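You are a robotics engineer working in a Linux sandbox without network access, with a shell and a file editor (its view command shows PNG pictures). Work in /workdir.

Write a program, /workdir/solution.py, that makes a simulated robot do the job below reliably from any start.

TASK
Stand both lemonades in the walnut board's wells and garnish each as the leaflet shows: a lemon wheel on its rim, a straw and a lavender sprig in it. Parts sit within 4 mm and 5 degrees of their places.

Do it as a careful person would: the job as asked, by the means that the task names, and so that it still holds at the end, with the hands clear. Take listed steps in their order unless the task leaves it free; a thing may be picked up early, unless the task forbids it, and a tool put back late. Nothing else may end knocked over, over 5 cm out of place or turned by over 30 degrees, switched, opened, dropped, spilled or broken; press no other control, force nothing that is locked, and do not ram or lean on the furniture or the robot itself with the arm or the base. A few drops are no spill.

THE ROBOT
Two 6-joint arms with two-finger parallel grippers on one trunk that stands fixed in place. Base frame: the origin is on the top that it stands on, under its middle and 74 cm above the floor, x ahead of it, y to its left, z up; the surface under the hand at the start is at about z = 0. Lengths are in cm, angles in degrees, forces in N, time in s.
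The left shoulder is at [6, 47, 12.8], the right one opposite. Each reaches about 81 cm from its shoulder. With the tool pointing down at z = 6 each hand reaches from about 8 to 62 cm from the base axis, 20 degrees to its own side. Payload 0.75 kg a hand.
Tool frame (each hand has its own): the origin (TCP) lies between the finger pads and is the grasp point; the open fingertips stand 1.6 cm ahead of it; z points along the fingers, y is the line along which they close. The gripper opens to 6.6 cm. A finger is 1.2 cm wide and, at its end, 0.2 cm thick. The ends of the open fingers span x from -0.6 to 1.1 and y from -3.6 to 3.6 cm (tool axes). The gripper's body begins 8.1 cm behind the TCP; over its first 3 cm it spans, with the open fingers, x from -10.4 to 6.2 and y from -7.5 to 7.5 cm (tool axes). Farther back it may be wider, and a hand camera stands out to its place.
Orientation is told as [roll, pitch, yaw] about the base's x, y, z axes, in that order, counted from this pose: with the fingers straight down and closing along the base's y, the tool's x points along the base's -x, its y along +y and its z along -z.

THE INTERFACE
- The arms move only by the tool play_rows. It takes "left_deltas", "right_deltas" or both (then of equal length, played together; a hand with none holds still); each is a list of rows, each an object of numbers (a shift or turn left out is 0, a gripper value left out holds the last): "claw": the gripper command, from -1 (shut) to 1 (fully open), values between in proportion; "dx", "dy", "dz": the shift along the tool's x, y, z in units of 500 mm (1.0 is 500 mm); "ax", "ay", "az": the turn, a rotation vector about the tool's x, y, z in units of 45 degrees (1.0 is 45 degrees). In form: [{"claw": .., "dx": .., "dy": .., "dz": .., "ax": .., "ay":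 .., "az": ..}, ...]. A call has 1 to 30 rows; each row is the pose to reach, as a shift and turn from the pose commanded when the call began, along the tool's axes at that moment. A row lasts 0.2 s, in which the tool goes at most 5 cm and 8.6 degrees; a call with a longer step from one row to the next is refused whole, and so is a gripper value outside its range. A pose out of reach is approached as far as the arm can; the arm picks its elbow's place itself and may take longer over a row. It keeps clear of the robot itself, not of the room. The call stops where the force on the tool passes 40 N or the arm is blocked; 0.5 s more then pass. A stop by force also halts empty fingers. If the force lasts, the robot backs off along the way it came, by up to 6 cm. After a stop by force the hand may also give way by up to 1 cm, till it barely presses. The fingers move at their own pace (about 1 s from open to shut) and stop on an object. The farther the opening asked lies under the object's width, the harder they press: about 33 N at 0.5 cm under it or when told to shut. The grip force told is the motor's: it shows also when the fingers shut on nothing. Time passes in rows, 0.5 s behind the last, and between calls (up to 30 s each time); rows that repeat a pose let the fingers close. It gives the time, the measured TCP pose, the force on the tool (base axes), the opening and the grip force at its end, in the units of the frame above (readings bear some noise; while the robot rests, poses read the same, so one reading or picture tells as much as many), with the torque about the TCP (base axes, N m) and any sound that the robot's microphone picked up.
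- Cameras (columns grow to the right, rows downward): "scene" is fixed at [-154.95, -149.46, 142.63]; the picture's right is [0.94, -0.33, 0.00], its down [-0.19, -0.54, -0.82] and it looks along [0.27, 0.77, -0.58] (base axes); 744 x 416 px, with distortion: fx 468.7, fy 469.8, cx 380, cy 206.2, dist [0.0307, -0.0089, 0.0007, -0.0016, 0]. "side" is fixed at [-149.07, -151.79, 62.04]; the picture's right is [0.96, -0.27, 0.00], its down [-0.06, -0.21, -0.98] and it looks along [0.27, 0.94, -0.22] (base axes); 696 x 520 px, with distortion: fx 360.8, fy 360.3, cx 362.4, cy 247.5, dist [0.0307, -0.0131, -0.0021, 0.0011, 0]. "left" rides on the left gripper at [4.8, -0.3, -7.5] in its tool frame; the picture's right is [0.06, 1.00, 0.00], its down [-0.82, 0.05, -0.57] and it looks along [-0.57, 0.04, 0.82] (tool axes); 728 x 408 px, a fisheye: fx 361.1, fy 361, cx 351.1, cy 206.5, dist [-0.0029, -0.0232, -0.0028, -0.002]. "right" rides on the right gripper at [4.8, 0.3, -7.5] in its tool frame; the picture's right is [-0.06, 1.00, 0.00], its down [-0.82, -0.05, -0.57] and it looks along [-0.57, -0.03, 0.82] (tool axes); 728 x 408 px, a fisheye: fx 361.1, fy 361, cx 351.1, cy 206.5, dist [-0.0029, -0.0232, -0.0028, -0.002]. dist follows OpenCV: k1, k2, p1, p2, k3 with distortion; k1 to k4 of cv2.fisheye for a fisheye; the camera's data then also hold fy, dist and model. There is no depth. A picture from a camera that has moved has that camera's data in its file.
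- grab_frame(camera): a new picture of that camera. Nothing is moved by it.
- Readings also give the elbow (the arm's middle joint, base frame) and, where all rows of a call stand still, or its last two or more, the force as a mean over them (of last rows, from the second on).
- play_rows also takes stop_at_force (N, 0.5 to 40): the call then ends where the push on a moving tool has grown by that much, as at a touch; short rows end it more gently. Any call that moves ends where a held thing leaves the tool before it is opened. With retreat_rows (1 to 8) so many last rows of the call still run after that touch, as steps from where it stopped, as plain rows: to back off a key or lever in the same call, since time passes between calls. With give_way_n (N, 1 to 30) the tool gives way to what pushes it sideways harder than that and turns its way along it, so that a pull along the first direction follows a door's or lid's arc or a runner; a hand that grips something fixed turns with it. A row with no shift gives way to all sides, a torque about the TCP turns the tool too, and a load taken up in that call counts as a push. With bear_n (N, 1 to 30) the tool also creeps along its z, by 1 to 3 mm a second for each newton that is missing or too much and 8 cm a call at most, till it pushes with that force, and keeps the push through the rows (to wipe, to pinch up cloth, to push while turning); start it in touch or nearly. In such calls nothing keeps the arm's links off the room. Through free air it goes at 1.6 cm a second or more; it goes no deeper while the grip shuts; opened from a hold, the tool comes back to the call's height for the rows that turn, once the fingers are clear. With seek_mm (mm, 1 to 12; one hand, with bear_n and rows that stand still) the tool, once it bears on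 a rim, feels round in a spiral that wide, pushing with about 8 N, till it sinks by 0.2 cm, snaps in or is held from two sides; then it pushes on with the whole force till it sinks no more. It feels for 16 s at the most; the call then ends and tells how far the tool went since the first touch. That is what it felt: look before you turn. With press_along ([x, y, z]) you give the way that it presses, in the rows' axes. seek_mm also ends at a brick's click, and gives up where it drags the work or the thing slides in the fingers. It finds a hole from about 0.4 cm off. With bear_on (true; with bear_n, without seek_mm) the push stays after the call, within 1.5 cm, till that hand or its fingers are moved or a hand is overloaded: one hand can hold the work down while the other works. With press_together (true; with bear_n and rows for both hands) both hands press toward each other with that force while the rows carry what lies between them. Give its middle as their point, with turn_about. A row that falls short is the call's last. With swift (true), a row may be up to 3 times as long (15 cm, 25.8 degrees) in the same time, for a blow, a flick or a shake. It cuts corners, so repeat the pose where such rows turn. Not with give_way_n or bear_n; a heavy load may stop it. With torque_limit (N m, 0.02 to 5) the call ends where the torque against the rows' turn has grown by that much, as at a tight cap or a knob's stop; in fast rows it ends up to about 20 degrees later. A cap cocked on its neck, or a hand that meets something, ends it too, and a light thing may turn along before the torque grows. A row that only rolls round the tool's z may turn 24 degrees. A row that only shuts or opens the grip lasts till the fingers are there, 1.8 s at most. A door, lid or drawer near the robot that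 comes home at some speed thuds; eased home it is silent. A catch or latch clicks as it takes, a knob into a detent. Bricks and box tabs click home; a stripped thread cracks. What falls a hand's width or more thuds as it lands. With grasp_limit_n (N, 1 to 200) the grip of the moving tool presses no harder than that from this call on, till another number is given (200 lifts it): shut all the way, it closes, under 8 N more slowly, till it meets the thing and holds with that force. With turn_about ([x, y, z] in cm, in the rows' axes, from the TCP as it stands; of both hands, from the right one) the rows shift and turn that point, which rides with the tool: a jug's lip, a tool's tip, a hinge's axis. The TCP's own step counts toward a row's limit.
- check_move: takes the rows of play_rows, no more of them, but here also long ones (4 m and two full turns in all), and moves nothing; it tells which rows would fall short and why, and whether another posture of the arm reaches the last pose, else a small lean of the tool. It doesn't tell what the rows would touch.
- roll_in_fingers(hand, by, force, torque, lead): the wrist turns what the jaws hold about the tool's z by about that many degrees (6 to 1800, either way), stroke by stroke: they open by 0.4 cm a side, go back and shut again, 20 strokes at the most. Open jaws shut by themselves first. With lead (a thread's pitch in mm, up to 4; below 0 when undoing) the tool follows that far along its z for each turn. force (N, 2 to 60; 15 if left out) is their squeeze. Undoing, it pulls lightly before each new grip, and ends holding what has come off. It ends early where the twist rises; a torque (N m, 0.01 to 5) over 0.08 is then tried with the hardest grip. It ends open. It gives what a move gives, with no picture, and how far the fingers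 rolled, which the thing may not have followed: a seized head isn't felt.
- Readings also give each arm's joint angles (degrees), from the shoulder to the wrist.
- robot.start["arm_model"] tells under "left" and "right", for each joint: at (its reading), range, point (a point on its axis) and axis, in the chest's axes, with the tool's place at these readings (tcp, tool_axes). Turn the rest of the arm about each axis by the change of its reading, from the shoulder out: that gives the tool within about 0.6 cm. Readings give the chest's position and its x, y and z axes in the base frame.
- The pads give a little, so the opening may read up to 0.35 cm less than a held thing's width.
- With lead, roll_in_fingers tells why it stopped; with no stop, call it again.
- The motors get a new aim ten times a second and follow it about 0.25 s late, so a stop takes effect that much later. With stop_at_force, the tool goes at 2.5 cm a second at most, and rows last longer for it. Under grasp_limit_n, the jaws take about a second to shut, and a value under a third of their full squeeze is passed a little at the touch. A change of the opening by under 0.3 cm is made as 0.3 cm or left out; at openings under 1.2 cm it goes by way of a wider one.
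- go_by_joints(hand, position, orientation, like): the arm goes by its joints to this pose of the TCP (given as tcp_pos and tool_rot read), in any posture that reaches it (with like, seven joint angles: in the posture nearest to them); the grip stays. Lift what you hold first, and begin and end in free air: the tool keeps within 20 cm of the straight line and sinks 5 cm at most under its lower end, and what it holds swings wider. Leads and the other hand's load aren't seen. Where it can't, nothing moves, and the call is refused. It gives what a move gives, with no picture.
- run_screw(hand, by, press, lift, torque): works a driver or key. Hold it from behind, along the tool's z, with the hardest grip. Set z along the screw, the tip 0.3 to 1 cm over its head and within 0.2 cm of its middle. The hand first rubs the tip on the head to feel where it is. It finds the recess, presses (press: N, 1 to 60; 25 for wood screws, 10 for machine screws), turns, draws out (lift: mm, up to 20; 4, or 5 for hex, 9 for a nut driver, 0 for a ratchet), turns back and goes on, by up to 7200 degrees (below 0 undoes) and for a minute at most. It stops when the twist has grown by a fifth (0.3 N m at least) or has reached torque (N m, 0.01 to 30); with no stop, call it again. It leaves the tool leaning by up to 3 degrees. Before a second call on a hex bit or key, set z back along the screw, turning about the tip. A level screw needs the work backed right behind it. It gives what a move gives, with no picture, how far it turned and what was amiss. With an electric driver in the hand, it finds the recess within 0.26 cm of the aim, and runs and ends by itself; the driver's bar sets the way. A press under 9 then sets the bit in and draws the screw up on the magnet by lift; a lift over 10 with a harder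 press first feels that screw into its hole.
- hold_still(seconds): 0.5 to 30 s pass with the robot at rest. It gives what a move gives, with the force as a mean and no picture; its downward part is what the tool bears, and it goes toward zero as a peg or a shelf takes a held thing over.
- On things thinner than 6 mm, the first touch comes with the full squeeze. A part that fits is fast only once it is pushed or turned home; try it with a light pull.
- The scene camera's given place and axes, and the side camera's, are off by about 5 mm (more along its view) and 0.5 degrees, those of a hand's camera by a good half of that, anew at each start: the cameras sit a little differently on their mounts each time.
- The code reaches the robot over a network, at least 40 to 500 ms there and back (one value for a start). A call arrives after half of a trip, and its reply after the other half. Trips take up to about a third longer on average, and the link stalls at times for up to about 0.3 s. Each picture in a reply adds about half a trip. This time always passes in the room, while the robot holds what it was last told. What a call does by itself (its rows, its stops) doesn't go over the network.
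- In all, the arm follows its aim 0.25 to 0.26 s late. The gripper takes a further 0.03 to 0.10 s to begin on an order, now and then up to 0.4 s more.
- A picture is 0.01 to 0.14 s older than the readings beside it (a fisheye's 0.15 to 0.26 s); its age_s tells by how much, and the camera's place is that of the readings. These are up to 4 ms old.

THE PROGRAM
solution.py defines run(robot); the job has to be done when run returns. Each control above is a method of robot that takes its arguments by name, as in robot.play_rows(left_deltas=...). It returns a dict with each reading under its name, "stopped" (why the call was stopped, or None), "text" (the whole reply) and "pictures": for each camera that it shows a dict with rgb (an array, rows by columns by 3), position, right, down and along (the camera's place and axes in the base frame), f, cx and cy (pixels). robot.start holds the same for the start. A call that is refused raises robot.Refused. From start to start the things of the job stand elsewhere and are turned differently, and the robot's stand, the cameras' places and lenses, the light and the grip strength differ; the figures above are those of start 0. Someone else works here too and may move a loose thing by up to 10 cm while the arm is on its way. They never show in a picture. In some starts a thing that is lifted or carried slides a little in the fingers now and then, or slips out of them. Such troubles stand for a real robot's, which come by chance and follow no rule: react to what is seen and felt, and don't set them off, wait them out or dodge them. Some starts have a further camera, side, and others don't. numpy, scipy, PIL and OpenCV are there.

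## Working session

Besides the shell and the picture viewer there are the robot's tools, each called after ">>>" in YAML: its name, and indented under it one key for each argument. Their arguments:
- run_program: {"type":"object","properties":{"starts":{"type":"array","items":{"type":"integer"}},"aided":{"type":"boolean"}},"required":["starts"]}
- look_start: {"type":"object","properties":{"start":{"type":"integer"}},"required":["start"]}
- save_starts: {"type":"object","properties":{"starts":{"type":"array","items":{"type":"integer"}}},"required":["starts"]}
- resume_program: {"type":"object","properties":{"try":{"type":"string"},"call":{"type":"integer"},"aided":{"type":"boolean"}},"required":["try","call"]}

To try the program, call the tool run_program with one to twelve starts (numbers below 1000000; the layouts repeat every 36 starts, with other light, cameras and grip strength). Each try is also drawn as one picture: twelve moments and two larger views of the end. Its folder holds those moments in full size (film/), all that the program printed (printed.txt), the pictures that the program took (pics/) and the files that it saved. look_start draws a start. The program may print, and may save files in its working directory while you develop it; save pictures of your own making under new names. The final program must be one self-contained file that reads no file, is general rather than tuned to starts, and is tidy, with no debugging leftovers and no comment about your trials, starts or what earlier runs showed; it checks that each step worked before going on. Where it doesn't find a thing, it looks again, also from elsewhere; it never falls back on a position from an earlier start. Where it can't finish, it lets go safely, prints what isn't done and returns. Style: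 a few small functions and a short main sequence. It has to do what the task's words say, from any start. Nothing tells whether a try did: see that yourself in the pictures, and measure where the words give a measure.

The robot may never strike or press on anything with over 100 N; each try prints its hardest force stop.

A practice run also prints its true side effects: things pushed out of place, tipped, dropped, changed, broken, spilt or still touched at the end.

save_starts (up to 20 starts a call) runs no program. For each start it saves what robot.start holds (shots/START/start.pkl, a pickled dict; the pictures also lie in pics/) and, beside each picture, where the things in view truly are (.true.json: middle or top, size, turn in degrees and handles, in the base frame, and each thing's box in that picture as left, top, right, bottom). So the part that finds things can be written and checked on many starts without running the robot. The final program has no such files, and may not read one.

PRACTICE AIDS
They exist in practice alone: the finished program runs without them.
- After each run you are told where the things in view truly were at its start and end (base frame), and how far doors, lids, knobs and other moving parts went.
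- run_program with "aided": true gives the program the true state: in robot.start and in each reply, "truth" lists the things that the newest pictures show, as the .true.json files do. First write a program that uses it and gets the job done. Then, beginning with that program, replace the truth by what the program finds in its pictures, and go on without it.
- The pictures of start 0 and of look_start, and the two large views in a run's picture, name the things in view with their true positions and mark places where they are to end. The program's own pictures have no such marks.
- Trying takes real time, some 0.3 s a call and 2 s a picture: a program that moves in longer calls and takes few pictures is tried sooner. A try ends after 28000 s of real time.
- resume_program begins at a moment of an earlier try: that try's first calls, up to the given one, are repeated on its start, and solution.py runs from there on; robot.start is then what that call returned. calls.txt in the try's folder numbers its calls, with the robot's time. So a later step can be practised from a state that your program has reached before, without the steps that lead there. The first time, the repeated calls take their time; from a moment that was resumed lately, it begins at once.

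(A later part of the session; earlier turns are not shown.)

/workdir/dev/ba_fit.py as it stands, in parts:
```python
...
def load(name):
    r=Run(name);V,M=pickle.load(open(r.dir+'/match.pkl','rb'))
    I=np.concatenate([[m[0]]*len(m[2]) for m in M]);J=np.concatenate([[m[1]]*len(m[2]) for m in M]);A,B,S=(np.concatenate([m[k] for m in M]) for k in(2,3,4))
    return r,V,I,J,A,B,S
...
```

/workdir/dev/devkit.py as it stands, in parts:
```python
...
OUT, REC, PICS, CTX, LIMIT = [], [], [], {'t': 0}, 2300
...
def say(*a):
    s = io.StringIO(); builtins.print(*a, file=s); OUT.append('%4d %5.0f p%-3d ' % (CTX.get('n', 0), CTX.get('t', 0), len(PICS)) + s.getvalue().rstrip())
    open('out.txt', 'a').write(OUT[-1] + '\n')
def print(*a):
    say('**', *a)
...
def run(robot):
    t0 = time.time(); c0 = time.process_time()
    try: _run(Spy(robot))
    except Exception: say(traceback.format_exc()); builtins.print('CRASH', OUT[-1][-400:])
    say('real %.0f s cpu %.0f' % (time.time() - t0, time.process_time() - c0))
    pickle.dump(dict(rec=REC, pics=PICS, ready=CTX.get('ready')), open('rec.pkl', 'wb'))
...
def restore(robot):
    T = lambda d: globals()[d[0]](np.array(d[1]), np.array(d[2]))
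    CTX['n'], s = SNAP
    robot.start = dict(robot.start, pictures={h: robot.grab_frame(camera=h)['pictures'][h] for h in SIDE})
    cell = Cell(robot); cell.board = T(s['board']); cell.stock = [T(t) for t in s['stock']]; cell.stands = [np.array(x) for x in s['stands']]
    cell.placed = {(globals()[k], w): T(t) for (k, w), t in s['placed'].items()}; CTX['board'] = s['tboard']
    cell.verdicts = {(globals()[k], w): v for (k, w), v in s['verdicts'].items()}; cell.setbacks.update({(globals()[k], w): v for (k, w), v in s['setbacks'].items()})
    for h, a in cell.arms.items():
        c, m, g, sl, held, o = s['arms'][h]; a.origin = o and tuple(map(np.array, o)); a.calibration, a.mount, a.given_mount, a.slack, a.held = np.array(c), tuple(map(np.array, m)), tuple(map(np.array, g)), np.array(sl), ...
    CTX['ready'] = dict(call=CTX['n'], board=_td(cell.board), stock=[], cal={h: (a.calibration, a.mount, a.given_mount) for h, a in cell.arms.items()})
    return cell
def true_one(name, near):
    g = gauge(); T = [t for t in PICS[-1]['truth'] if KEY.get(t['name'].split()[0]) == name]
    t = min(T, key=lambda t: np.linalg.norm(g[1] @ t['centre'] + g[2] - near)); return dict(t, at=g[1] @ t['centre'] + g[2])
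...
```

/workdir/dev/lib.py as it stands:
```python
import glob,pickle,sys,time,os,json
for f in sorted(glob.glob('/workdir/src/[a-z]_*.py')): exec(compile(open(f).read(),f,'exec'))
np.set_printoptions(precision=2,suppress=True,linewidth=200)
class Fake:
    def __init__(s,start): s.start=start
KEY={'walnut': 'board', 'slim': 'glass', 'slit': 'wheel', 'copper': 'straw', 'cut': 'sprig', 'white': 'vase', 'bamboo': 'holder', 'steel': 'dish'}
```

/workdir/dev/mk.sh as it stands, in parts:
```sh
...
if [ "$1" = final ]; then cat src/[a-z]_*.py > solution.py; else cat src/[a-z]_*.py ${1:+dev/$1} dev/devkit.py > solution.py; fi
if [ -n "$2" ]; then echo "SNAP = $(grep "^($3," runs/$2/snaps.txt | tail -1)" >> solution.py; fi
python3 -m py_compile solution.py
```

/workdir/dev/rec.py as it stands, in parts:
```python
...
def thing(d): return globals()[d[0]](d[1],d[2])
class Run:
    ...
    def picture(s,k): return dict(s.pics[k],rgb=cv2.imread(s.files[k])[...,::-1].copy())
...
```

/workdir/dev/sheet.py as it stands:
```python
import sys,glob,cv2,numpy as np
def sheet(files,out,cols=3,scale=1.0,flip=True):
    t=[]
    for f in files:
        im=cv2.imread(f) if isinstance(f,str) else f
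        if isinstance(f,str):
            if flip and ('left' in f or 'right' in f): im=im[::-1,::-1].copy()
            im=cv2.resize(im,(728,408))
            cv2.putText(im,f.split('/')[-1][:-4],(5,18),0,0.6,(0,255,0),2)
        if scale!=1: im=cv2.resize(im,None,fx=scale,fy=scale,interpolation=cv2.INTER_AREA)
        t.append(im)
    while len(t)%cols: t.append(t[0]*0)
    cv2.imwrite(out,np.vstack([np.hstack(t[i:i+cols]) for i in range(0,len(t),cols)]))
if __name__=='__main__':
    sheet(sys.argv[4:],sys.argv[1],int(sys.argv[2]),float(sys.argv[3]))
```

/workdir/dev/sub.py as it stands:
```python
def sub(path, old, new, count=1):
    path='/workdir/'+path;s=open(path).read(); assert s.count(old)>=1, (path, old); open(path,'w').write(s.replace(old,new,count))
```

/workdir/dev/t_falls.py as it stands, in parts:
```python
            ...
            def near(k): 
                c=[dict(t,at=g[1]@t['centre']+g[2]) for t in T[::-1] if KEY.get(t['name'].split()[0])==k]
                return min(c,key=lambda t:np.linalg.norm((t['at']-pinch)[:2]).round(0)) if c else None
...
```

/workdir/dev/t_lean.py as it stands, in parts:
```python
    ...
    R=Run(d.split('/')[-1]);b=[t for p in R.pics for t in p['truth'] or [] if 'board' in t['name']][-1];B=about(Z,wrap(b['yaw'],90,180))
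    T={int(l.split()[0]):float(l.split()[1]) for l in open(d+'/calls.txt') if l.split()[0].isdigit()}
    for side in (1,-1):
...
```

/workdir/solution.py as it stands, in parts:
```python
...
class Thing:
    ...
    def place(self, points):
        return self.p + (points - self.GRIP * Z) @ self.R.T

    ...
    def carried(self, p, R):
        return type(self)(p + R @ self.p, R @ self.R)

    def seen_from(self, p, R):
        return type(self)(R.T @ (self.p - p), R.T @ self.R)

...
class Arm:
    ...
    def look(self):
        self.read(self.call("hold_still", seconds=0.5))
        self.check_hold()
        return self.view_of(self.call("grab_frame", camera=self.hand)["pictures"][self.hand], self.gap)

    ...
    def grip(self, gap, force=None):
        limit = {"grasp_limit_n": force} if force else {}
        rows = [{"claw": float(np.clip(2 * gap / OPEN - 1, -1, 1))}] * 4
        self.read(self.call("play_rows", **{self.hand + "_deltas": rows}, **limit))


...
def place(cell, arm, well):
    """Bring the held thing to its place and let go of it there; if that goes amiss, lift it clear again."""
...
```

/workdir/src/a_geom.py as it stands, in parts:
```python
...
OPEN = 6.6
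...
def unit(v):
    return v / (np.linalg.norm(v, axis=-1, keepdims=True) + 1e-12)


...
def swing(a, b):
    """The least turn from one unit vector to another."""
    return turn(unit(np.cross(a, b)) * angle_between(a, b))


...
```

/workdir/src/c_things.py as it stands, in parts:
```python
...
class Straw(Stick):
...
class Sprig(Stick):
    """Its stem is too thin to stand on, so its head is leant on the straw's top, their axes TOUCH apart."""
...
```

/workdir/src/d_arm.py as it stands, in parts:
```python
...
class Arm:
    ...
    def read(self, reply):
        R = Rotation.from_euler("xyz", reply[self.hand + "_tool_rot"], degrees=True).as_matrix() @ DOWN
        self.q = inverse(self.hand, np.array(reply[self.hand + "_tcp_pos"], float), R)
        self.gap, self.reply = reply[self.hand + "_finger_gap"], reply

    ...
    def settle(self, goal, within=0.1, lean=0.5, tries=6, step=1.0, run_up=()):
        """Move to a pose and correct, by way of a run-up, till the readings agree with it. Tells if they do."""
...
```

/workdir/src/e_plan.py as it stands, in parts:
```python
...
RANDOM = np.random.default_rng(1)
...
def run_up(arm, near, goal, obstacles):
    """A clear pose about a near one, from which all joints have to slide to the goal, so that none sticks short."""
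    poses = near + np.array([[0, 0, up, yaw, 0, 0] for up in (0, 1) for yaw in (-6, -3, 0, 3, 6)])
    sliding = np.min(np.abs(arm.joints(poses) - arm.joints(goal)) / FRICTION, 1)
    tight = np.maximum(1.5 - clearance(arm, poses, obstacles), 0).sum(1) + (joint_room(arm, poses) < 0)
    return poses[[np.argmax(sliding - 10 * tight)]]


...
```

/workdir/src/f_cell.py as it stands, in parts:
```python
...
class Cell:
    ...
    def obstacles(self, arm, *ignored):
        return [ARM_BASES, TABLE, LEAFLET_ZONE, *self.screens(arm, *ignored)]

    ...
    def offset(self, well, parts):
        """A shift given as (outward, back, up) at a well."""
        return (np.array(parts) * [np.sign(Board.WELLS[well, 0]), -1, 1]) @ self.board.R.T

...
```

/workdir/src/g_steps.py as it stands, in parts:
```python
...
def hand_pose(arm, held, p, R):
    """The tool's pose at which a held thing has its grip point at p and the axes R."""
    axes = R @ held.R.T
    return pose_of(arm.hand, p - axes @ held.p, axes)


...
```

```bash
cd /workdir && ls runs/030_start29/pics | sed -n '340,352p'; cat dev/rec.py | head -40
```

```text
676_right.png
681_left.json
681_left.png
683_right.json
683_right.png
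687_left.json
687_left.png
689_right.json
689_right.png
693_left.json
693_left.png
695_right.json
695_right.png
exec(open('/workdir/dev/lib.py').read())
exec(open('/workdir/dev/sheet.py').read().split("if __name__")[0])
import re
KEY={k:v.capitalize() if v in('board','glass','wheel','straw','sprig') else v for k,v in KEY.items()}
MID=dict(Board=.85,Glass=7.5,Wheel=0,Straw=10,Sprig=11.5)
def thing(d): return globals()[d[0]](d[1],d[2])
class Run:
    def __init__(s,name):
        s.dir=glob.glob(f'/workdir/runs/{name}')[0];d=pickle.load(open(s.dir+'/rec.pkl','rb'));s.rec,s.pics,s.ready,s.d=d['rec'],d['pics'],d['ready'],d
        s.files=sorted((f for f in glob.glob(s.dir+'/pics/*.png') if not f.split('/')[-1].startswith('000_')),key=lambda f:int(f.split('/')[-1].split('_')[0]))[-len(s.pics):]
    def picture(s,k): return dict(s.pics[k],rgb=cv2.imread(s.files[k])[...,::-1].copy())
    def view(s,d):
        p,R=d['tool'];v=View(s.picture(d['k']),d['tool'],(R.T@(d['p']-p),R.T@d['R']),d['gap']);v.k=d['k'];return v
    def case(s,i):
        r=s.rec[i];return [s.view(d) for d in r['views']],[thing(t) for t in r['things']],r['spreads']
    def truth(s,i,name,near):
        r=s.rec[i];g=r['gauge'];T=[t for d in sorted(r['views'],key=lambda d:-d['k'])[:3] for t in s.pics[d['k']]['truth'] or [] if KEY.get(t['name'].split()[0])==name]
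        if not T: return None
        t=min(T,key=lambda t:np.linalg.norm(g[1]@t['centre']+g[2]-near).round(0));return np.r_[g[1]@t['centre']+g[2],t['yaw']+g[0],t['tilt']]
def draw(view,curves,zoom=3,box=None,size=None,flip=True,gain=1.0,text=''):
    """curves: list of (points, colour)"""
    px=[view.pixels(np.asarray(c[0]).reshape(-1,3)) for c in curves]
    if box is None:
        allp=np.vstack(px); c=(allp.min(0)+allp.max(0))/2
        if size is None: size=(200,140)
        box=(c-np.array(size)/2).round().astype(int).tolist()+list(size)
    x,y,w,h=box
    M=np.array([[zoom,0,-x*zoom],[0,zoom,-y*zoom]],float)
    im=cv2.warpAffine(np.clip(view.picture['rgb'][...,::-1]*gain,0,255).astype(np.uint8),M,(int(w*zoom),int(h*zoom)),flags=cv2.INTER_CUBIC)
    for p,c in zip(px,curves):
        for u in (p-[x,y])*zoom:
            if np.all(np.abs(u)<1e4): cv2.circle(im,tuple((u*16).astype(int).tolist()),16,c[1],-1,cv2.LINE_AA,4)
    if flip: im=im[::-1,::-1].copy()
    if text: cv2.putText(im,text,(4,16),0,0.5,(0,255,0),1,cv2.LINE_AA)
    return im
def overlay(view,things,zoom=3,size=(200,200),reach=.1,text='',gain=1.2,box=None):
    cur=[]
    for t in things:
        pts,sl,g,c=find_edges(view,t,reach);ok=np.abs(g)<1.2
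        cur+=[(pts[ok],(0,255,0)),(pts[~ok],(0,0,255))]
```

```bash
cd /workdir && python3 -c "
import cv2,numpy as np
a=cv2.imread('runs/030_start29/pics/757_left.png');print(a.shape)
cv2.imwrite('/tmp/v.png',cv2.resize(a[120:408,200:560],None,fx=3,fy=3,interpolation=cv2.INTER_CUBIC))"
```

```text
[ WARN:0@0.011] global loadsave.cpp:275 findDecoder imread_('runs/030_start29/pics/757_left.png'): can't open/read file: check file path/integrity
Traceback (most recent call last):
  File "<string>", line 3, in <module>
    a=cv2.imread('runs/030_start29/pics/757_left.png');print(a.shape)
                                                             ^^^^^^^
AttributeError: 'NoneType' object has no attribute 'shape'
```

View /tmp/v.png

```text
The path /tmp/v.png does not exist. Please provide a valid path.
```

```bash
cd /workdir && ls runs/030_start29/pics | grep "^7[3-7].*png" | tr '\n' ' '; python3 -c "
import cv2,numpy as np,glob
f=sorted(glob.glob('runs/030_start29/pics/75*_left.png'))[-1];print(f)
a=cv2.imread(f);print(a.shape)
cv2.imwrite('/tmp/v.png',cv2.resize(a[120:408,200:560],None,fx=3,fy=3,interpolation=cv2.INTER_CUBIC))"
```

```text
730_left.png 732_right.png 740_left.png 744_left.png 748_left.png 752_left.png 755_left.png 765_right.png 767_left.png 771_right.png 774_left.png 779_right.png runs/030_start29/pics/755_left.png
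(408, 728, 3)
```

View /tmp/v.png

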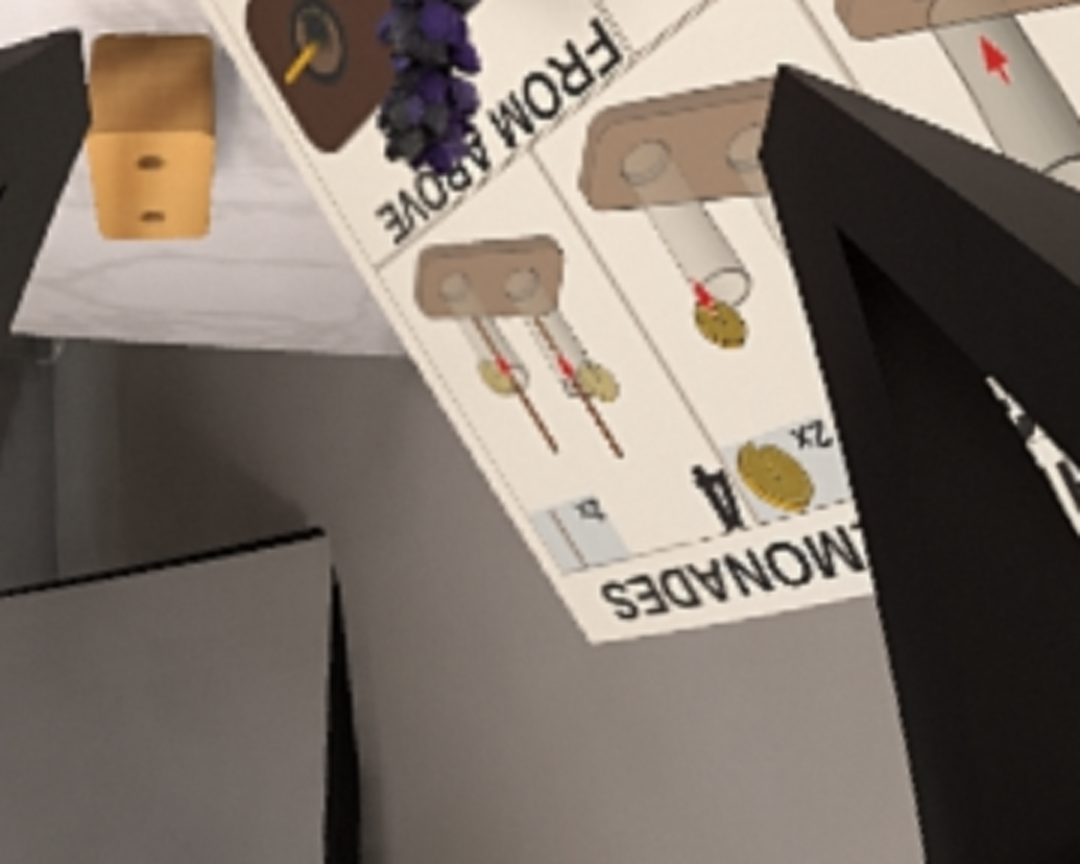

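```bash
cd /workdir && cat > /tmp/a.py <<'E'
exec(open('/workdir/dev/rec.py').read())
R=Run('030_start29')
r=[r for r in R.rec if r['tag']=='release' and r['thing'][0]=='Sprig']
ims=[R.picture(x['k'])['rgb'][...,::-1][0:230,240:480] for x in r[:3]]
cv2.imwrite('/tmp/v.png',cv2.resize(np.hstack(ims),None,fx=2,fy=2,interpolation=cv2.INTER_CUBIC)[::-1,::-1])
print([x['k'] for x in r])
E
python3 /tmp/a.py
```

```text
[172, 205, 228]
```

View /tmp/v.png

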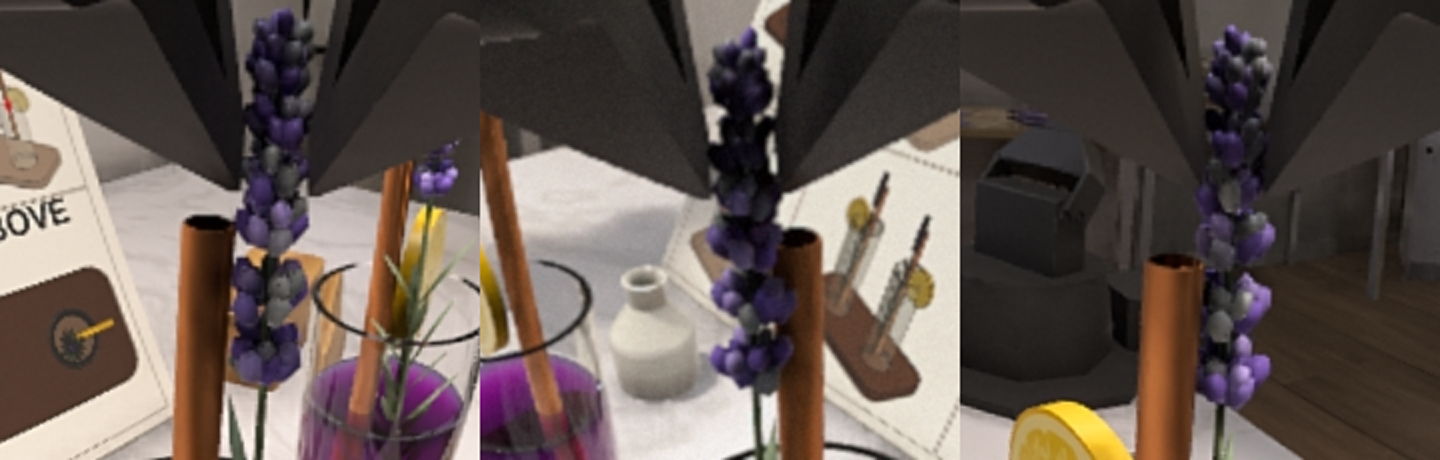

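```bash
cd /workdir && cat > dev/mkrel.py <<'E'
# usage: mkrel.py lab.py try:call ...   (call = the call just before a release, or an ADVANCE call)
exec(open('/workdir/dev/rec.py').read())
import subprocess
src=''.join(open(f).read() for f in sorted(glob.glob('/workdir/src/[a-z]_*.py')))+open('/workdir/dev/'+sys.argv[1]).read()+open('/workdir/dev/devkit.py').read()
S={}
for spec in sys.argv[2:]:
    name,call=spec.split(':');call=int(call);R=Run(name)
    n,s=max((eval(l) for l in open(R.dir+'/snaps.txt') if int(l[1:l.index(',')])<=call),key=lambda x:x[0])
    if n<call:
        r=[r for r in R.rec if r['tag']=='release' and R.pics[r['k']]['call']==call][0];h=thing(r['thing']).seen_from(*r['tool'])
        a=list(s['arms'][r['hand']]);a[4]=(type(h).__name__,h.p.tolist(),h.R.tolist());s['arms'][r['hand']]=a
    t=[float(l.split()[1]) for l in open(R.dir+'/calls.txt') if l.split()[0]==str(call)][0]
    S[t]=(call,s)
open('/workdir/solution.py','w').write(src+'SNAPS = %r\n'%S)
subprocess.run(['python3','-m','py_compile','/workdir/solution.py'])
E
python3 - <<'E'
exec(open('/workdir/dev/sub.py').read())
sub('/workdir/dev/devkit.py',"    CTX['n'], s = SNAP\n","    CTX['n'], s = SNAP if 'SNAP' in globals() else SNAPS[min(SNAPS, key=lambda t: abs(t - robot.start['time_s']))]\n")
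E
cat > dev/lab5.py <<'E'


def tell(arm, near, tag):
    arm.look(); s, w = true_one('Sprig', near), true_one('Straw', near)
    say(tag, 'gap', arm.gap, 'grip', arm.reply[arm.hand + '_gripper_force'], 'sprig', s['centre'], 't', s['tilt'], 'yaw', s['yaw'], 'straw', w['centre'], 't', w['tilt'])
    builtins.print(OUT[-1])
    return s['tilt'] < 4 and w['tilt'] < 2


def lab(cell):
    arm = next(a for a in cell.arms.values() if a.held); near = arm.held.carried(*arm.tool).place(11.5 * Z)
    tell(arm, near, 'held'); arm.held = None
    for gap in (1.15, 1.45, 1.8, 2.2, 3):
        arm.grip(gap); tell(arm, near, gap)
E
python3 dev/mkrel.py lab5.py 030_start29:757
```

```text
Traceback (most recent call last):
  File "<stdin>", line 2, in <module>
  File "<string>", line 2, in sub
FileNotFoundError: [Errno 2] No such file or directory: '/workdir//workdir/dev/devkit.py'
```

>>> resume_program:
  try: "030_start29"
  call: 757
  aided: true

```text
start 29: the program ran to its end; ended at 1198 s after 0 calls; force stops 0; side effects: gn sprig1 is still touched; picture: runs/031_start29/film.png
truly, at the start (base frame, cm): walnut serving board middle [17.0, 2.3, 0.9], turned -82.0 degrees; slim lemonade glass middle [3.5, 20.2, 7.5], turned -90.0 degrees; slit lemon wheel middle [4.8, -17.2, 3.2], turned 9.0 degrees; copper straw middle [32.6, -18.7, 10.6], turned -75.0 degrees; cut lavender sprig middle [27.6, 17.8, 11.2], turned -95.0 degrees; slim lemonade glass middle [15.5, 23.1, 7.5], turned -111.0 degrees; slit lemon wheel middle [5.7, -22.7, 3.2], turned 9.0 degrees; copper straw middle [34.0, -24.1, 10.6], turned -75.0 degrees; cut lavender sprig middle [15.5, 32.4, 11.2], turned -56.0 degrees; leaflet middle [42.3, 9.3, 13.3], turned -92.0 degrees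; white bud vase middle [27.2, 20.3, 3.5], turned -94.0 degrees; bamboo straw holder middle [33.3, -21.4, 2.5], turned -75.0 degrees; white bud vase middle [13.3, 33.8, 3.5], turned -54.0 degrees; steel garnish dish middle [8.6, -19.4, 1.8], turned -81.0 degrees
truly, at the end (base frame, cm): walnut serving board middle [17.0, 2.3, 0.9], turned -82.0 degrees; slim lemonade glass middle [17.8, -3.8, 8.3], turned -69.0 degrees; slit lemon wheel middle [18.2, -6.4, 15.4], turned -82.0 degrees; copper straw middle [18.3, -3.1, 12.0], turned -53.0 degrees; cut lavender sprig middle [17.1, -3.3, 13.6], turned -153.0 degrees; slim lemonade glass middle [16.3, 8.2, 8.3], turned -165.0 degrees; slit lemon wheel middle [15.9, 10.8, 15.4], turned 100.0 degrees; copper straw middle [17.0, 7.7, 12.0], turned -57.0 degrees; cut lavender sprig middle [15.6, 32.6, 11.2], turned -57.0 degrees; steel garnish dish middle [8.6, -19.4, 1.8], turned -82.0 degrees; leaflet middle [42.3, 9.3, 13.3], turned -92.0 degrees; bamboo straw holder middle [33.3, -21.4, 2.5], turned -75.0 degrees; white bud vase middle [27.2, 20.4, 3.5], turned -93.0 degrees; white bud vase middle [13.3, 33.8, 3.5], turned -54.0 degrees
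CRASH ine 1704, in run
    try: _run(Spy(robot))
         ~~~~^^^^^^^^^^^^
  File "solution.py", line 1701, in <lambda>
    if "lab" in globals(): _run = lambda robot: lab(restore(robot))
                                                    ~~~~~~~^^^^^^^
  File "solution.py", line 1716, in restore
    CTX['n'], s = SNAP
                  ^^^^
NameError: name 'SNAP' is not defined. Did you mean: 'SNAPS'?
```

```bash
cd /workdir && python3 - <<'E'
exec(open('/workdir/dev/sub.py').read())
sub('dev/devkit.py',"    CTX['n'], s = SNAP\n","    CTX['n'], s = SNAP if 'SNAP' in globals() else SNAPS[min(SNAPS, key=lambda t: abs(t - robot.start['time_s']))]\n")
E
python3 dev/mkrel.py lab5.py 030_start29:757
```

```text
(no output)
```

>>> resume_program:
  try: "030_start29"
  call: 757
  aided: true

```text
start 29: the program ran to its end; ended at 1212 s after 19 calls; force stops 0; side effects: none; picture: runs/032_start29/film.png
truly, at the start (base frame, cm): walnut serving board middle [17.0, 2.3, 0.9], turned -82.0 degrees; slim lemonade glass middle [3.5, 20.2, 7.5], turned -90.0 degrees; slit lemon wheel middle [4.8, -17.2, 3.2], turned 9.0 degrees; copper straw middle [32.6, -18.7, 10.6], turned -75.0 degrees; cut lavender sprig middle [27.6, 17.8, 11.2], turned -95.0 degrees; slim lemonade glass middle [15.5, 23.1, 7.5], turned -111.0 degrees; slit lemon wheel middle [5.7, -22.7, 3.2], turned 9.0 degrees; copper straw middle [34.0, -24.1, 10.6], turned -75.0 degrees; cut lavender sprig middle [15.5, 32.4, 11.2], turned -56.0 degrees; leaflet middle [42.3, 9.3, 13.3], turned -92.0 degrees; white bud vase middle [27.2, 20.3, 3.5], turned -94.0 degrees; bamboo straw holder middle [33.3, -21.4, 2.5], turned -75.0 degrees; white bud vase middle [13.3, 33.8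, 3.5], turned -54.0 degrees; steel garnish dish middle [8.6, -19.4, 1.8], turned -81.0 degrees
truly, at the end (base frame, cm): walnut serving board middle [17.0, 2.3, 0.9], turned -82.0 degrees; slim lemonade glass middle [17.8, -3.8, 8.3], turned -69.0 degrees; slit lemon wheel middle [18.2, -6.4, 15.4], turned -82.0 degrees; copper straw middle [18.3, -3.1, 12.0], turned -53.0 degrees; cut lavender sprig middle [17.1, -3.3, 13.5], turned -153.0 degrees; slim lemonade glass middle [16.3, 8.2, 8.3], turned -165.0 degrees; slit lemon wheel middle [15.9, 10.8, 15.4], turned 100.0 degrees; copper straw middle [17.0, 7.7, 12.0], turned -57.0 degrees; cut lavender sprig middle [15.6, 32.6, 11.2], turned -57.0 degrees; steel garnish dish middle [8.6, -19.4, 1.8], turned -82.0 degrees; leaflet middle [42.3, 9.3, 13.3], turned -92.0 degrees; bamboo straw holder middle [33.3, -21.4, 2.5], turned -75.0 degrees; white bud vase middle [27.2, 20.4, 3.5], turned -93.0 degrees; white bud vase middle [13.3, 33.8, 3.5], turned -54.0 degrees
 761  1199 p3   held gap 0.83 grip 23.5 sprig [17.1, -3.3, 13.6] t 2 yaw -153.0 straw [18.3, -3.1, 12.0] t 0
 764  1201 p4   1.15 gap 1.15 grip 0.0 sprig [17.1, -3.3, 13.5] t 2 yaw -153.0 straw [18.3, -3.1, 12.0] t 0
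 767  1204 p5   1.45 gap 1.44 grip 0.0 sprig [17.1, -3.3, 13.5] t 2 yaw -153.0 straw [18.3, -3.1, 12.0] t 0
 770  1206 p6   1.8 gap 1.82 grip 0.1 sprig [17.1, -3.3, 13.5] t 2 yaw -153.0 straw [18.3, -3.1, 12.0] t 0
 773  1209 p7   2.2 gap 2.24 grip 0.1 sprig [17.1, -3.3, 13.5] t 2 yaw -153.0 straw [18.3, -3.1, 12.0] t 0
 776  1212 p8   3 gap 3.04 grip 0.0 sprig [17.1, -3.3, 13.5] t 2 yaw -153.0 straw [18.3, -3.1, 12.0] t 0
```

```bash
cd /workdir && cat > dev/strip.py <<'E'
import cv2,numpy as np,glob,sys
fs=sorted((f for f in glob.glob(f'/workdir/runs/{sys.argv[1]}/pics/*_{sys.argv[2]}.png') if not f.split('/')[-1].startswith('000')),key=lambda f:int(f.split('/')[-1].split('_')[0]))[int(sys.argv[3]):int(sys.argv[4])]
ims=[cv2.imread(f)[20:230,290:430][::-1,::-1] for f in fs]
n=6;ims+=[0*ims[0]]*(-len(ims)%n)
cv2.imwrite('/tmp/v.png',cv2.resize(np.vstack([np.hstack(ims[i:i+n]) for i in range(0,len(ims),n)]),None,fx=1.7,fy=1.7,interpolation=cv2.INTER_CUBIC))
E
python3 dev/strip.py 032_start29 left 1 7; cat runs/032_start29/calls.txt | tail -22 | head -8
```

```text
755 1196.3 s play_rows
756 1197.4 s hold_still
757 1197.5 s grab_frame
758 1197.5 s grab_frame
759 1197.6 s grab_frame
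760 1198.7 s hold_still
761 1198.8 s grab_frame
762 1200.3 s play_rows
```

View /tmp/v.png

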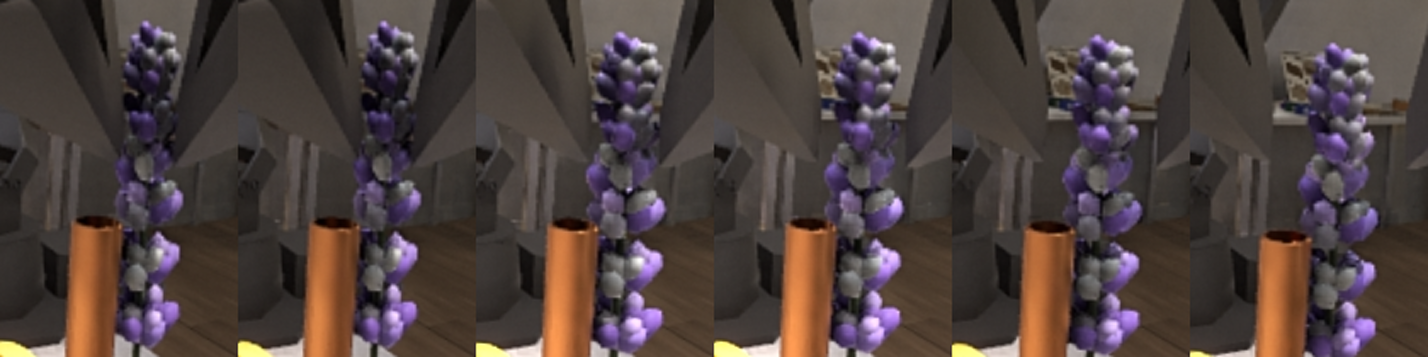

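```bash
cd /workdir && cat > dev/lab5.py <<'E'


def truths(arm, near):
    arm.look(); return true_one('Sprig', near), true_one('Straw', near)


def lab(cell):
    t0 = time.time()
    arm = next(a for a in cell.arms.values() if a.held); thing = arm.held.carried(*arm.tool); near = thing.place(11.5 * Z)
    well = int(np.argmin([np.linalg.norm(cell.placed[Glass, w].p[:2] - near[:2]) for w in (0, 1)]))
    s, w = truths(arm, near); R0 = thing.R; foot = thing.place(0 * Z); off = near - s['at']; off[2] = 0
    cell.placed[Straw, well] = Straw(w['at'] + off + 8.3 * Z, np.eye(3))
    for trial in range(60):
        if time.time() - t0 > 600: break
        seat = cell.seat(Sprig, well); u = unit(seat.R[:, 2] * [1, 1, 0]); v = np.cross(Z, u)
        side, drop = RANDOM.uniform(-.2, .2), RANDOM.choice([.1, .3, .5])
        def pose_at(stage):
            return hand_pose(arm, arm.held, seat.p + cell.offset(well, stage) + side * v, swing(R0[:, 2], seat.R[:, 2]) @ R0)
        low = Sprig.STAGES[-1]; goal = pose_at(drop * Z)
        arm.settle(pose_at(low), .15, tries=2, step=.6)
        arm.settle(goal, np.array([0.09, 0.09, 0.14]), .3, 6, 0.7, run_up(arm, pose_at(low), goal, cell.obstacles(arm)))
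        a, w = truths(arm, near); thing = arm.held.carried(*arm.tool); held, arm.held = arm.held, None
        top = w['at'] - a['at'] - 8.2 * thing.R[:, 2]; force = arm.reply[arm.hand + '_gripper_force'], arm.gap
        for gap in (1.15, 1.45, 1.8, 3): arm.grip(gap)
        b, w2 = truths(arm, near); mv = b['at'] - a['at']
        builtins.print('%2d z %.1f t%d ahead %.2f left %5.2f F %.0f gap %.2f -> t%d moved %.1f %.1f straw t%d' % (trial, a['centre'][2], a['tilt'], top @ u, top @ v, *force, b['tilt'], mv @ u, mv @ v, w2['tilt']))
        if b['tilt'] > 4 or w2['tilt'] > 1: break
        arm.grip(0, 3); b, w = truths(arm, near)
        foot = thing.place(0 * Z) + (a['at'] + off - thing.place(11.5 * Z)) * .5; foot[2] = b['at'][2] - 11.5
        axis = unit(b['at'] + off - foot); p, R = arm.tool
        held = Sprig(foot + 21.6 * axis, swing(thing.R[:, 2], axis) @ thing.R).seen_from(p, R); mid = held.place(11.5 * Z); head = held.p * [1, 0, 1]
        axis = unit(head - mid); arm.held = Sprig(mid + 10.1 * axis, swing(held.R[:, 2], axis) @ held.R)
E
python3 dev/mkrel.py lab5.py 030_start29:757
```

```text
(no output)
```

>>> resume_program:
  try: "030_start29"
  call: 757
  aided: true

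```text
start 29: the program ran to its end; ended at 1241 s after 32 calls; force stops 0; side effects: none; picture: runs/033_start29/film.png
truly, at the start (base frame, cm): walnut serving board middle [17.0, 2.3, 0.9], turned -82.0 degrees; slim lemonade glass middle [3.5, 20.2, 7.5], turned -90.0 degrees; slit lemon wheel middle [4.8, -17.2, 3.2], turned 9.0 degrees; copper straw middle [32.6, -18.7, 10.6], turned -75.0 degrees; cut lavender sprig middle [27.6, 17.8, 11.2], turned -95.0 degrees; slim lemonade glass middle [15.5, 23.1, 7.5], turned -111.0 degrees; slit lemon wheel middle [5.7, -22.7, 3.2], turned 9.0 degrees; copper straw middle [34.0, -24.1, 10.6], turned -75.0 degrees; cut lavender sprig middle [15.5, 32.4, 11.2], turned -56.0 degrees; leaflet middle [42.3, 9.3, 13.3], turned -92.0 degrees; white bud vase middle [27.2, 20.3, 3.5], turned -94.0 degrees; bamboo straw holder middle [33.3, -21.4, 2.5], turned -75.0 degrees; white bud vase middle [13.3, 33.8, 3.5], turned -54.0 degrees; steel garnish dish middle [8.6, -19.4, 1.8], turned -81.0 degrees
truly, at the end (base frame, cm): walnut serving board middle [17.0, 2.3, 0.9], turned -82.0 degrees; slim lemonade glass middle [17.8, -3.8, 8.3], turned -69.0 degrees; slit lemon wheel middle [18.2, -6.4, 15.4], turned -82.0 degrees; copper straw middle [18.3, -3.1, 12.0], turned -53.0 degrees; cut lavender sprig middle [18.5, -1.9, 13.3], turned -154.0 degrees; slim lemonade glass middle [16.3, 8.2, 8.3], turned -165.0 degrees; slit lemon wheel middle [15.9, 10.8, 15.4], turned 100.0 degrees; copper straw middle [17.0, 7.7, 12.0], turned -57.0 degrees; cut lavender sprig middle [15.6, 32.6, 11.2], turned -57.0 degrees; steel garnish dish middle [8.6, -19.4, 1.8], turned -82.0 degrees; leaflet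 middle [42.3, 9.3, 13.3], turned -92.0 degrees; bamboo straw holder middle [33.3, -21.4, 2.5], turned -75.0 degrees; white bud vase middle [27.2, 20.4, 3.5], turned -93.0 degrees; white bud vase middle [13.3, 33.8, 3.5], turned -54.0 degrees
 0 z 13.8 t2 ahead 1.14 left -0.00 F 23 gap 0.83 -> t2 moved 0.0 0.1 straw t0
 1 z 14.1 t1 ahead 1.12 left  0.11 F 4 gap 0.93 -> t12 moved 1.7 1.2 straw t0
```

```bash
cd /workdir && grep -n "" runs/033_start29/calls.txt | tail -12 | cut -d: -f2; cat > dev/lab6.py <<'E'


def lab(cell):
    arm = cell.arms['left']; arm.held = None
    for gap in (1.15, 1.45, 1.8):
        arm.read(arm.call('play_rows', left_deltas=[{'claw': 2 * gap / OPEN - 1}]))
        for _ in range(4 if gap < 1.6 else 3):
            r = arm.call('grab_frame', camera='left'); s = true_one('Sprig', np.array([16, -3, 13]))
            builtins.print(gap, r['time_s'], arm.gap, s['centre'], s['tilt'])
E
python3 dev/mkrel.py lab6.py 030_start29:757
```

```text
778 1223.8 s play_rows
779 1226.8 s play_rows
780 1230.0 s play_rows
781 1233.0 s play_rows
782 1234.0 s hold_still
783 1234.1 s grab_frame
784 1235.5 s play_rows
785 1236.9 s play_rows
786 1238.3 s play_rows
787 1239.8 s play_rows
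788 1240.9 s hold_still
789 1241.0 s grab_frame
```

```bash
cd /workdir && python3 - <<'E'
exec(open('/workdir/dev/sub.py').read())
sub('dev/lab5.py',"        for gap in (1.15, 1.45, 1.8, 3): arm.grip(gap)\n","""        for gap in (1.15, 1.45, 1.8, 3):
            arm.read(arm.call('play_rows', left_deltas=[{'claw': 2 * gap / OPEN - 1}]))
            for _ in range({1.15: 1, 1.45: 3, 1.8: 1}.get(gap, 0) * (trial > 0)): arm.call('grab_frame', camera='left')
""")
E
python3 dev/mkrel.py lab5.py 030_start29:757
```

```text
(no output)
```

>>> resume_program:
  try: "030_start29"
  call: 757
  aided: true

```text
start 29: the program ran to its end; ended at 1242 s after 38 calls; force stops 0; side effects: none; picture: runs/034_start29/film.png
truly, at the start (base frame, cm): walnut serving board middle [17.0, 2.3, 0.9], turned -82.0 degrees; slim lemonade glass middle [3.5, 20.2, 7.5], turned -90.0 degrees; slit lemon wheel middle [4.8, -17.2, 3.2], turned 9.0 degrees; copper straw middle [32.6, -18.7, 10.6], turned -75.0 degrees; cut lavender sprig middle [27.6, 17.8, 11.2], turned -95.0 degrees; slim lemonade glass middle [15.5, 23.1, 7.5], turned -111.0 degrees; slit lemon wheel middle [5.7, -22.7, 3.2], turned 9.0 degrees; copper straw middle [34.0, -24.1, 10.6], turned -75.0 degrees; cut lavender sprig middle [15.5, 32.4, 11.2], turned -56.0 degrees; leaflet middle [42.3, 9.3, 13.3], turned -92.0 degrees; white bud vase middle [27.2, 20.3, 3.5], turned -94.0 degrees; bamboo straw holder middle [33.3, -21.4, 2.5], turned -75.0 degrees; white bud vase middle [13.3, 33.8, 3.5], turned -54.0 degrees; steel garnish dish middle [8.6, -19.4, 1.8], turned -81.0 degrees
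truly, at the end (base frame, cm): walnut serving board middle [17.0, 2.3, 0.9], turned -82.0 degrees; slim lemonade glass middle [17.8, -3.8, 8.3], turned -69.0 degrees; slit lemon wheel middle [18.2, -6.4, 15.4], turned -82.0 degrees; copper straw middle [18.3, -3.1, 12.0], turned -53.0 degrees; cut lavender sprig middle [18.6, -2.1, 13.3], turned -154.0 degrees; slim lemonade glass middle [16.3, 8.2, 8.3], turned -165.0 degrees; slit lemon wheel middle [15.9, 10.8, 15.4], turned 100.0 degrees; copper straw middle [17.0, 7.7, 12.0], turned -57.0 degrees; cut lavender sprig middle [15.6, 32.6, 11.2], turned -57.0 degrees; steel garnish dish middle [8.6, -19.4, 1.8], turned -82.0 degrees; leaflet middle [42.3, 9.3, 13.3], turned -92.0 degrees; bamboo straw holder middle [33.3, -21.4, 2.5], turned -75.0 degrees; white bud vase middle [27.2, 20.4, 3.5], turned -93.0 degrees; white bud vase middle [13.3, 33.8, 3.5], turned -54.0 degrees
 0 z 13.8 t1 ahead 1.12 left  0.01 F 23 gap 0.83 -> t2 moved 0.0 0.1 straw t0
 1 z 14.1 t1 ahead 1.27 left  0.16 F 4 gap 0.93 -> t12 moved 1.9 1.1 straw t0
```

```bash
cd /workdir && python3 dev/strip.py 034_start29 left 1 13; tail -14 runs/034_start29/calls.txt | tr '\n' ';'
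```

```text
782 1234.4 s play_rows;783 1235.4 s hold_still;784 1235.5 s grab_frame;785 1236.9 s play_rows;786 1237.0 s grab_frame;787 1237.8 s play_rows;788 1237.9 s grab_frame;789 1238.0 s grab_frame;790 1238.1 s grab_frame;791 1239.4 s play_rows;792 1239.4 s grab_frame;793 1240.4 s play_rows;794 1241.5 s hold_still;795 1241.5 s grab_frame;
```

View /tmp/v.png

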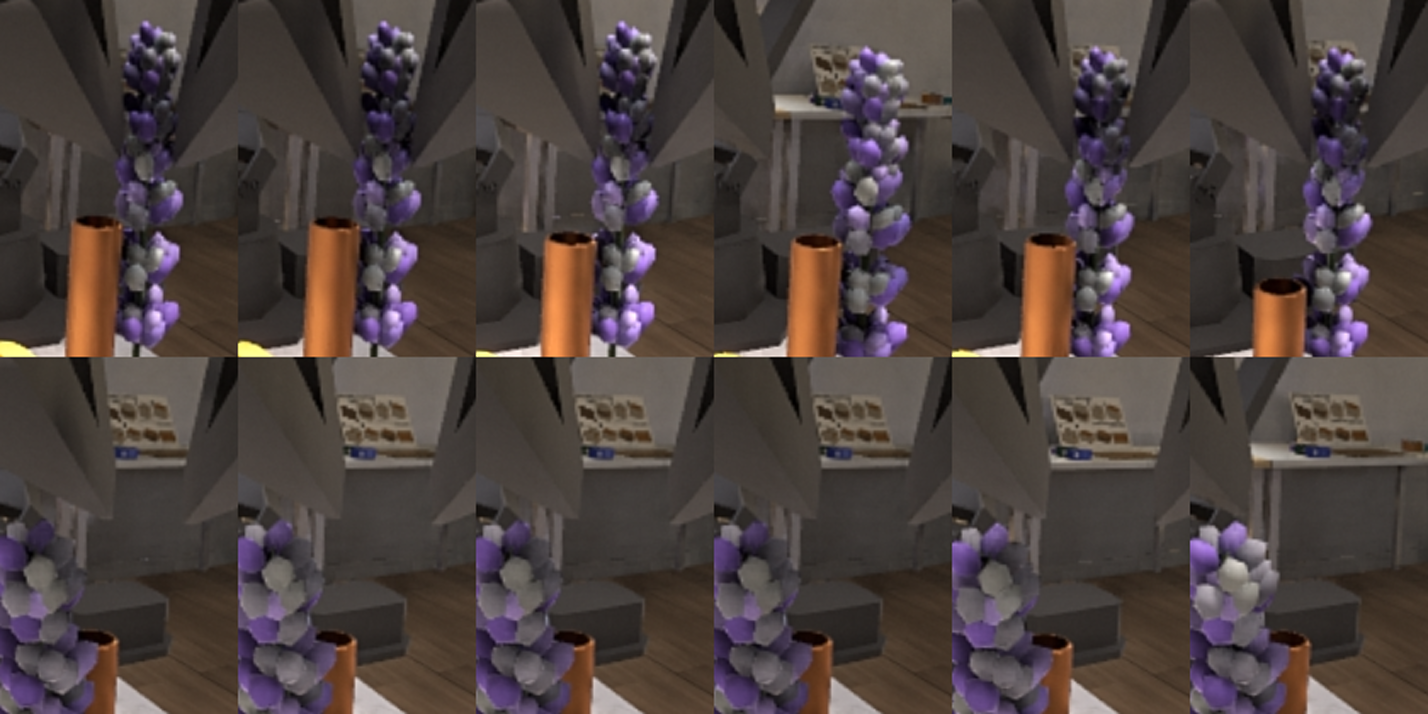

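```bash
cd /workdir && ls start0 start0/pics shots | head -40; python3 - <<'E'
import json,glob
f=sorted(glob.glob('/workdir/shots/*/pics/000_scene.true.json'))[0];d=json.load(open(f))
print(type(d), d.keys() if isinstance(d,dict) else '')
T=d if isinstance(d,list) else d.get('things',d)
for t in T:
    if isinstance(t,dict) and any(k in t.get('name','') for k in('sprig','straw','place','glass')): print(t)
E
```

```text
shots:
0
1
10
11
12
13
14
15
16
17
18
19
2
20
21
22
23
24
25
26
27
28
29
3
30
31
32
33
34
35
4
5
6
7
8
9

start0:
pics
<class 'dict'> dict_keys(['time_s', 'things'])
{'name': 'slim lemonade glass', 'centre': [15.6, 18.7, 7.5], 'size': [5.8, 5.8, 15.0], 'yaw': -124.0, 'tilt': 0, 'foot_top_z': [0.0, 15.0], 'box': [570, 170, 588, 198]}
{'name': 'copper straw', 'centre': [25.2, -22.7, 10.6], 'size': [0.8, 0.8, 20.0], 'yaw': -79.0, 'tilt': 0, 'foot_top_z': [0.6, 20.6], 'box': [650, 202, 663, 231]}
{'name': 'cut lavender sprig', 'centre': [27.7, 19.5, 11.2], 'size': [1.2, 1.2, 23.0], 'yaw': -91.0, 'tilt': 23, 'foot_top_z': [0.3, 22.0], 'box': [591, 160, 612, 181]}
{'name': 'slim lemonade glass', 'centre': [11.2, 33.9, 7.5], 'size': [5.8, 5.8, 15.0], 'yaw': -74.0, 'tilt': 0, 'foot_top_z': [0.0, 15.0], 'box': [547, 158, 563, 186]}
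{'name': 'copper straw', 'centre': [26.3, -28.1, 10.6], 'size': [0.8, 0.8, 20.0], 'yaw': -79.0, 'tilt': 0, 'foot_top_z': [0.6, 20.6], 'box': [661, 209, 674, 237]}
{'name': 'cut lavender sprig', 'centre': [35.2, 28.8, 11.2], 'size': [1.2, 1.2, 23.0], 'yaw': -111.0, 'tilt': 23, 'foot_top_z': [0.3, 22.1], 'box': [590, 151, 607, 170]}
{'name': 'bamboo straw holder', 'centre': [25.7, -25.4, 2.5], 'size': [11.0, 5.5, 5.0], 'yaw': -79.0, 'tilt': 0, 'foot_top_z': [0.0, 5.0], 'box': [639, 226, 666, 246]}
```

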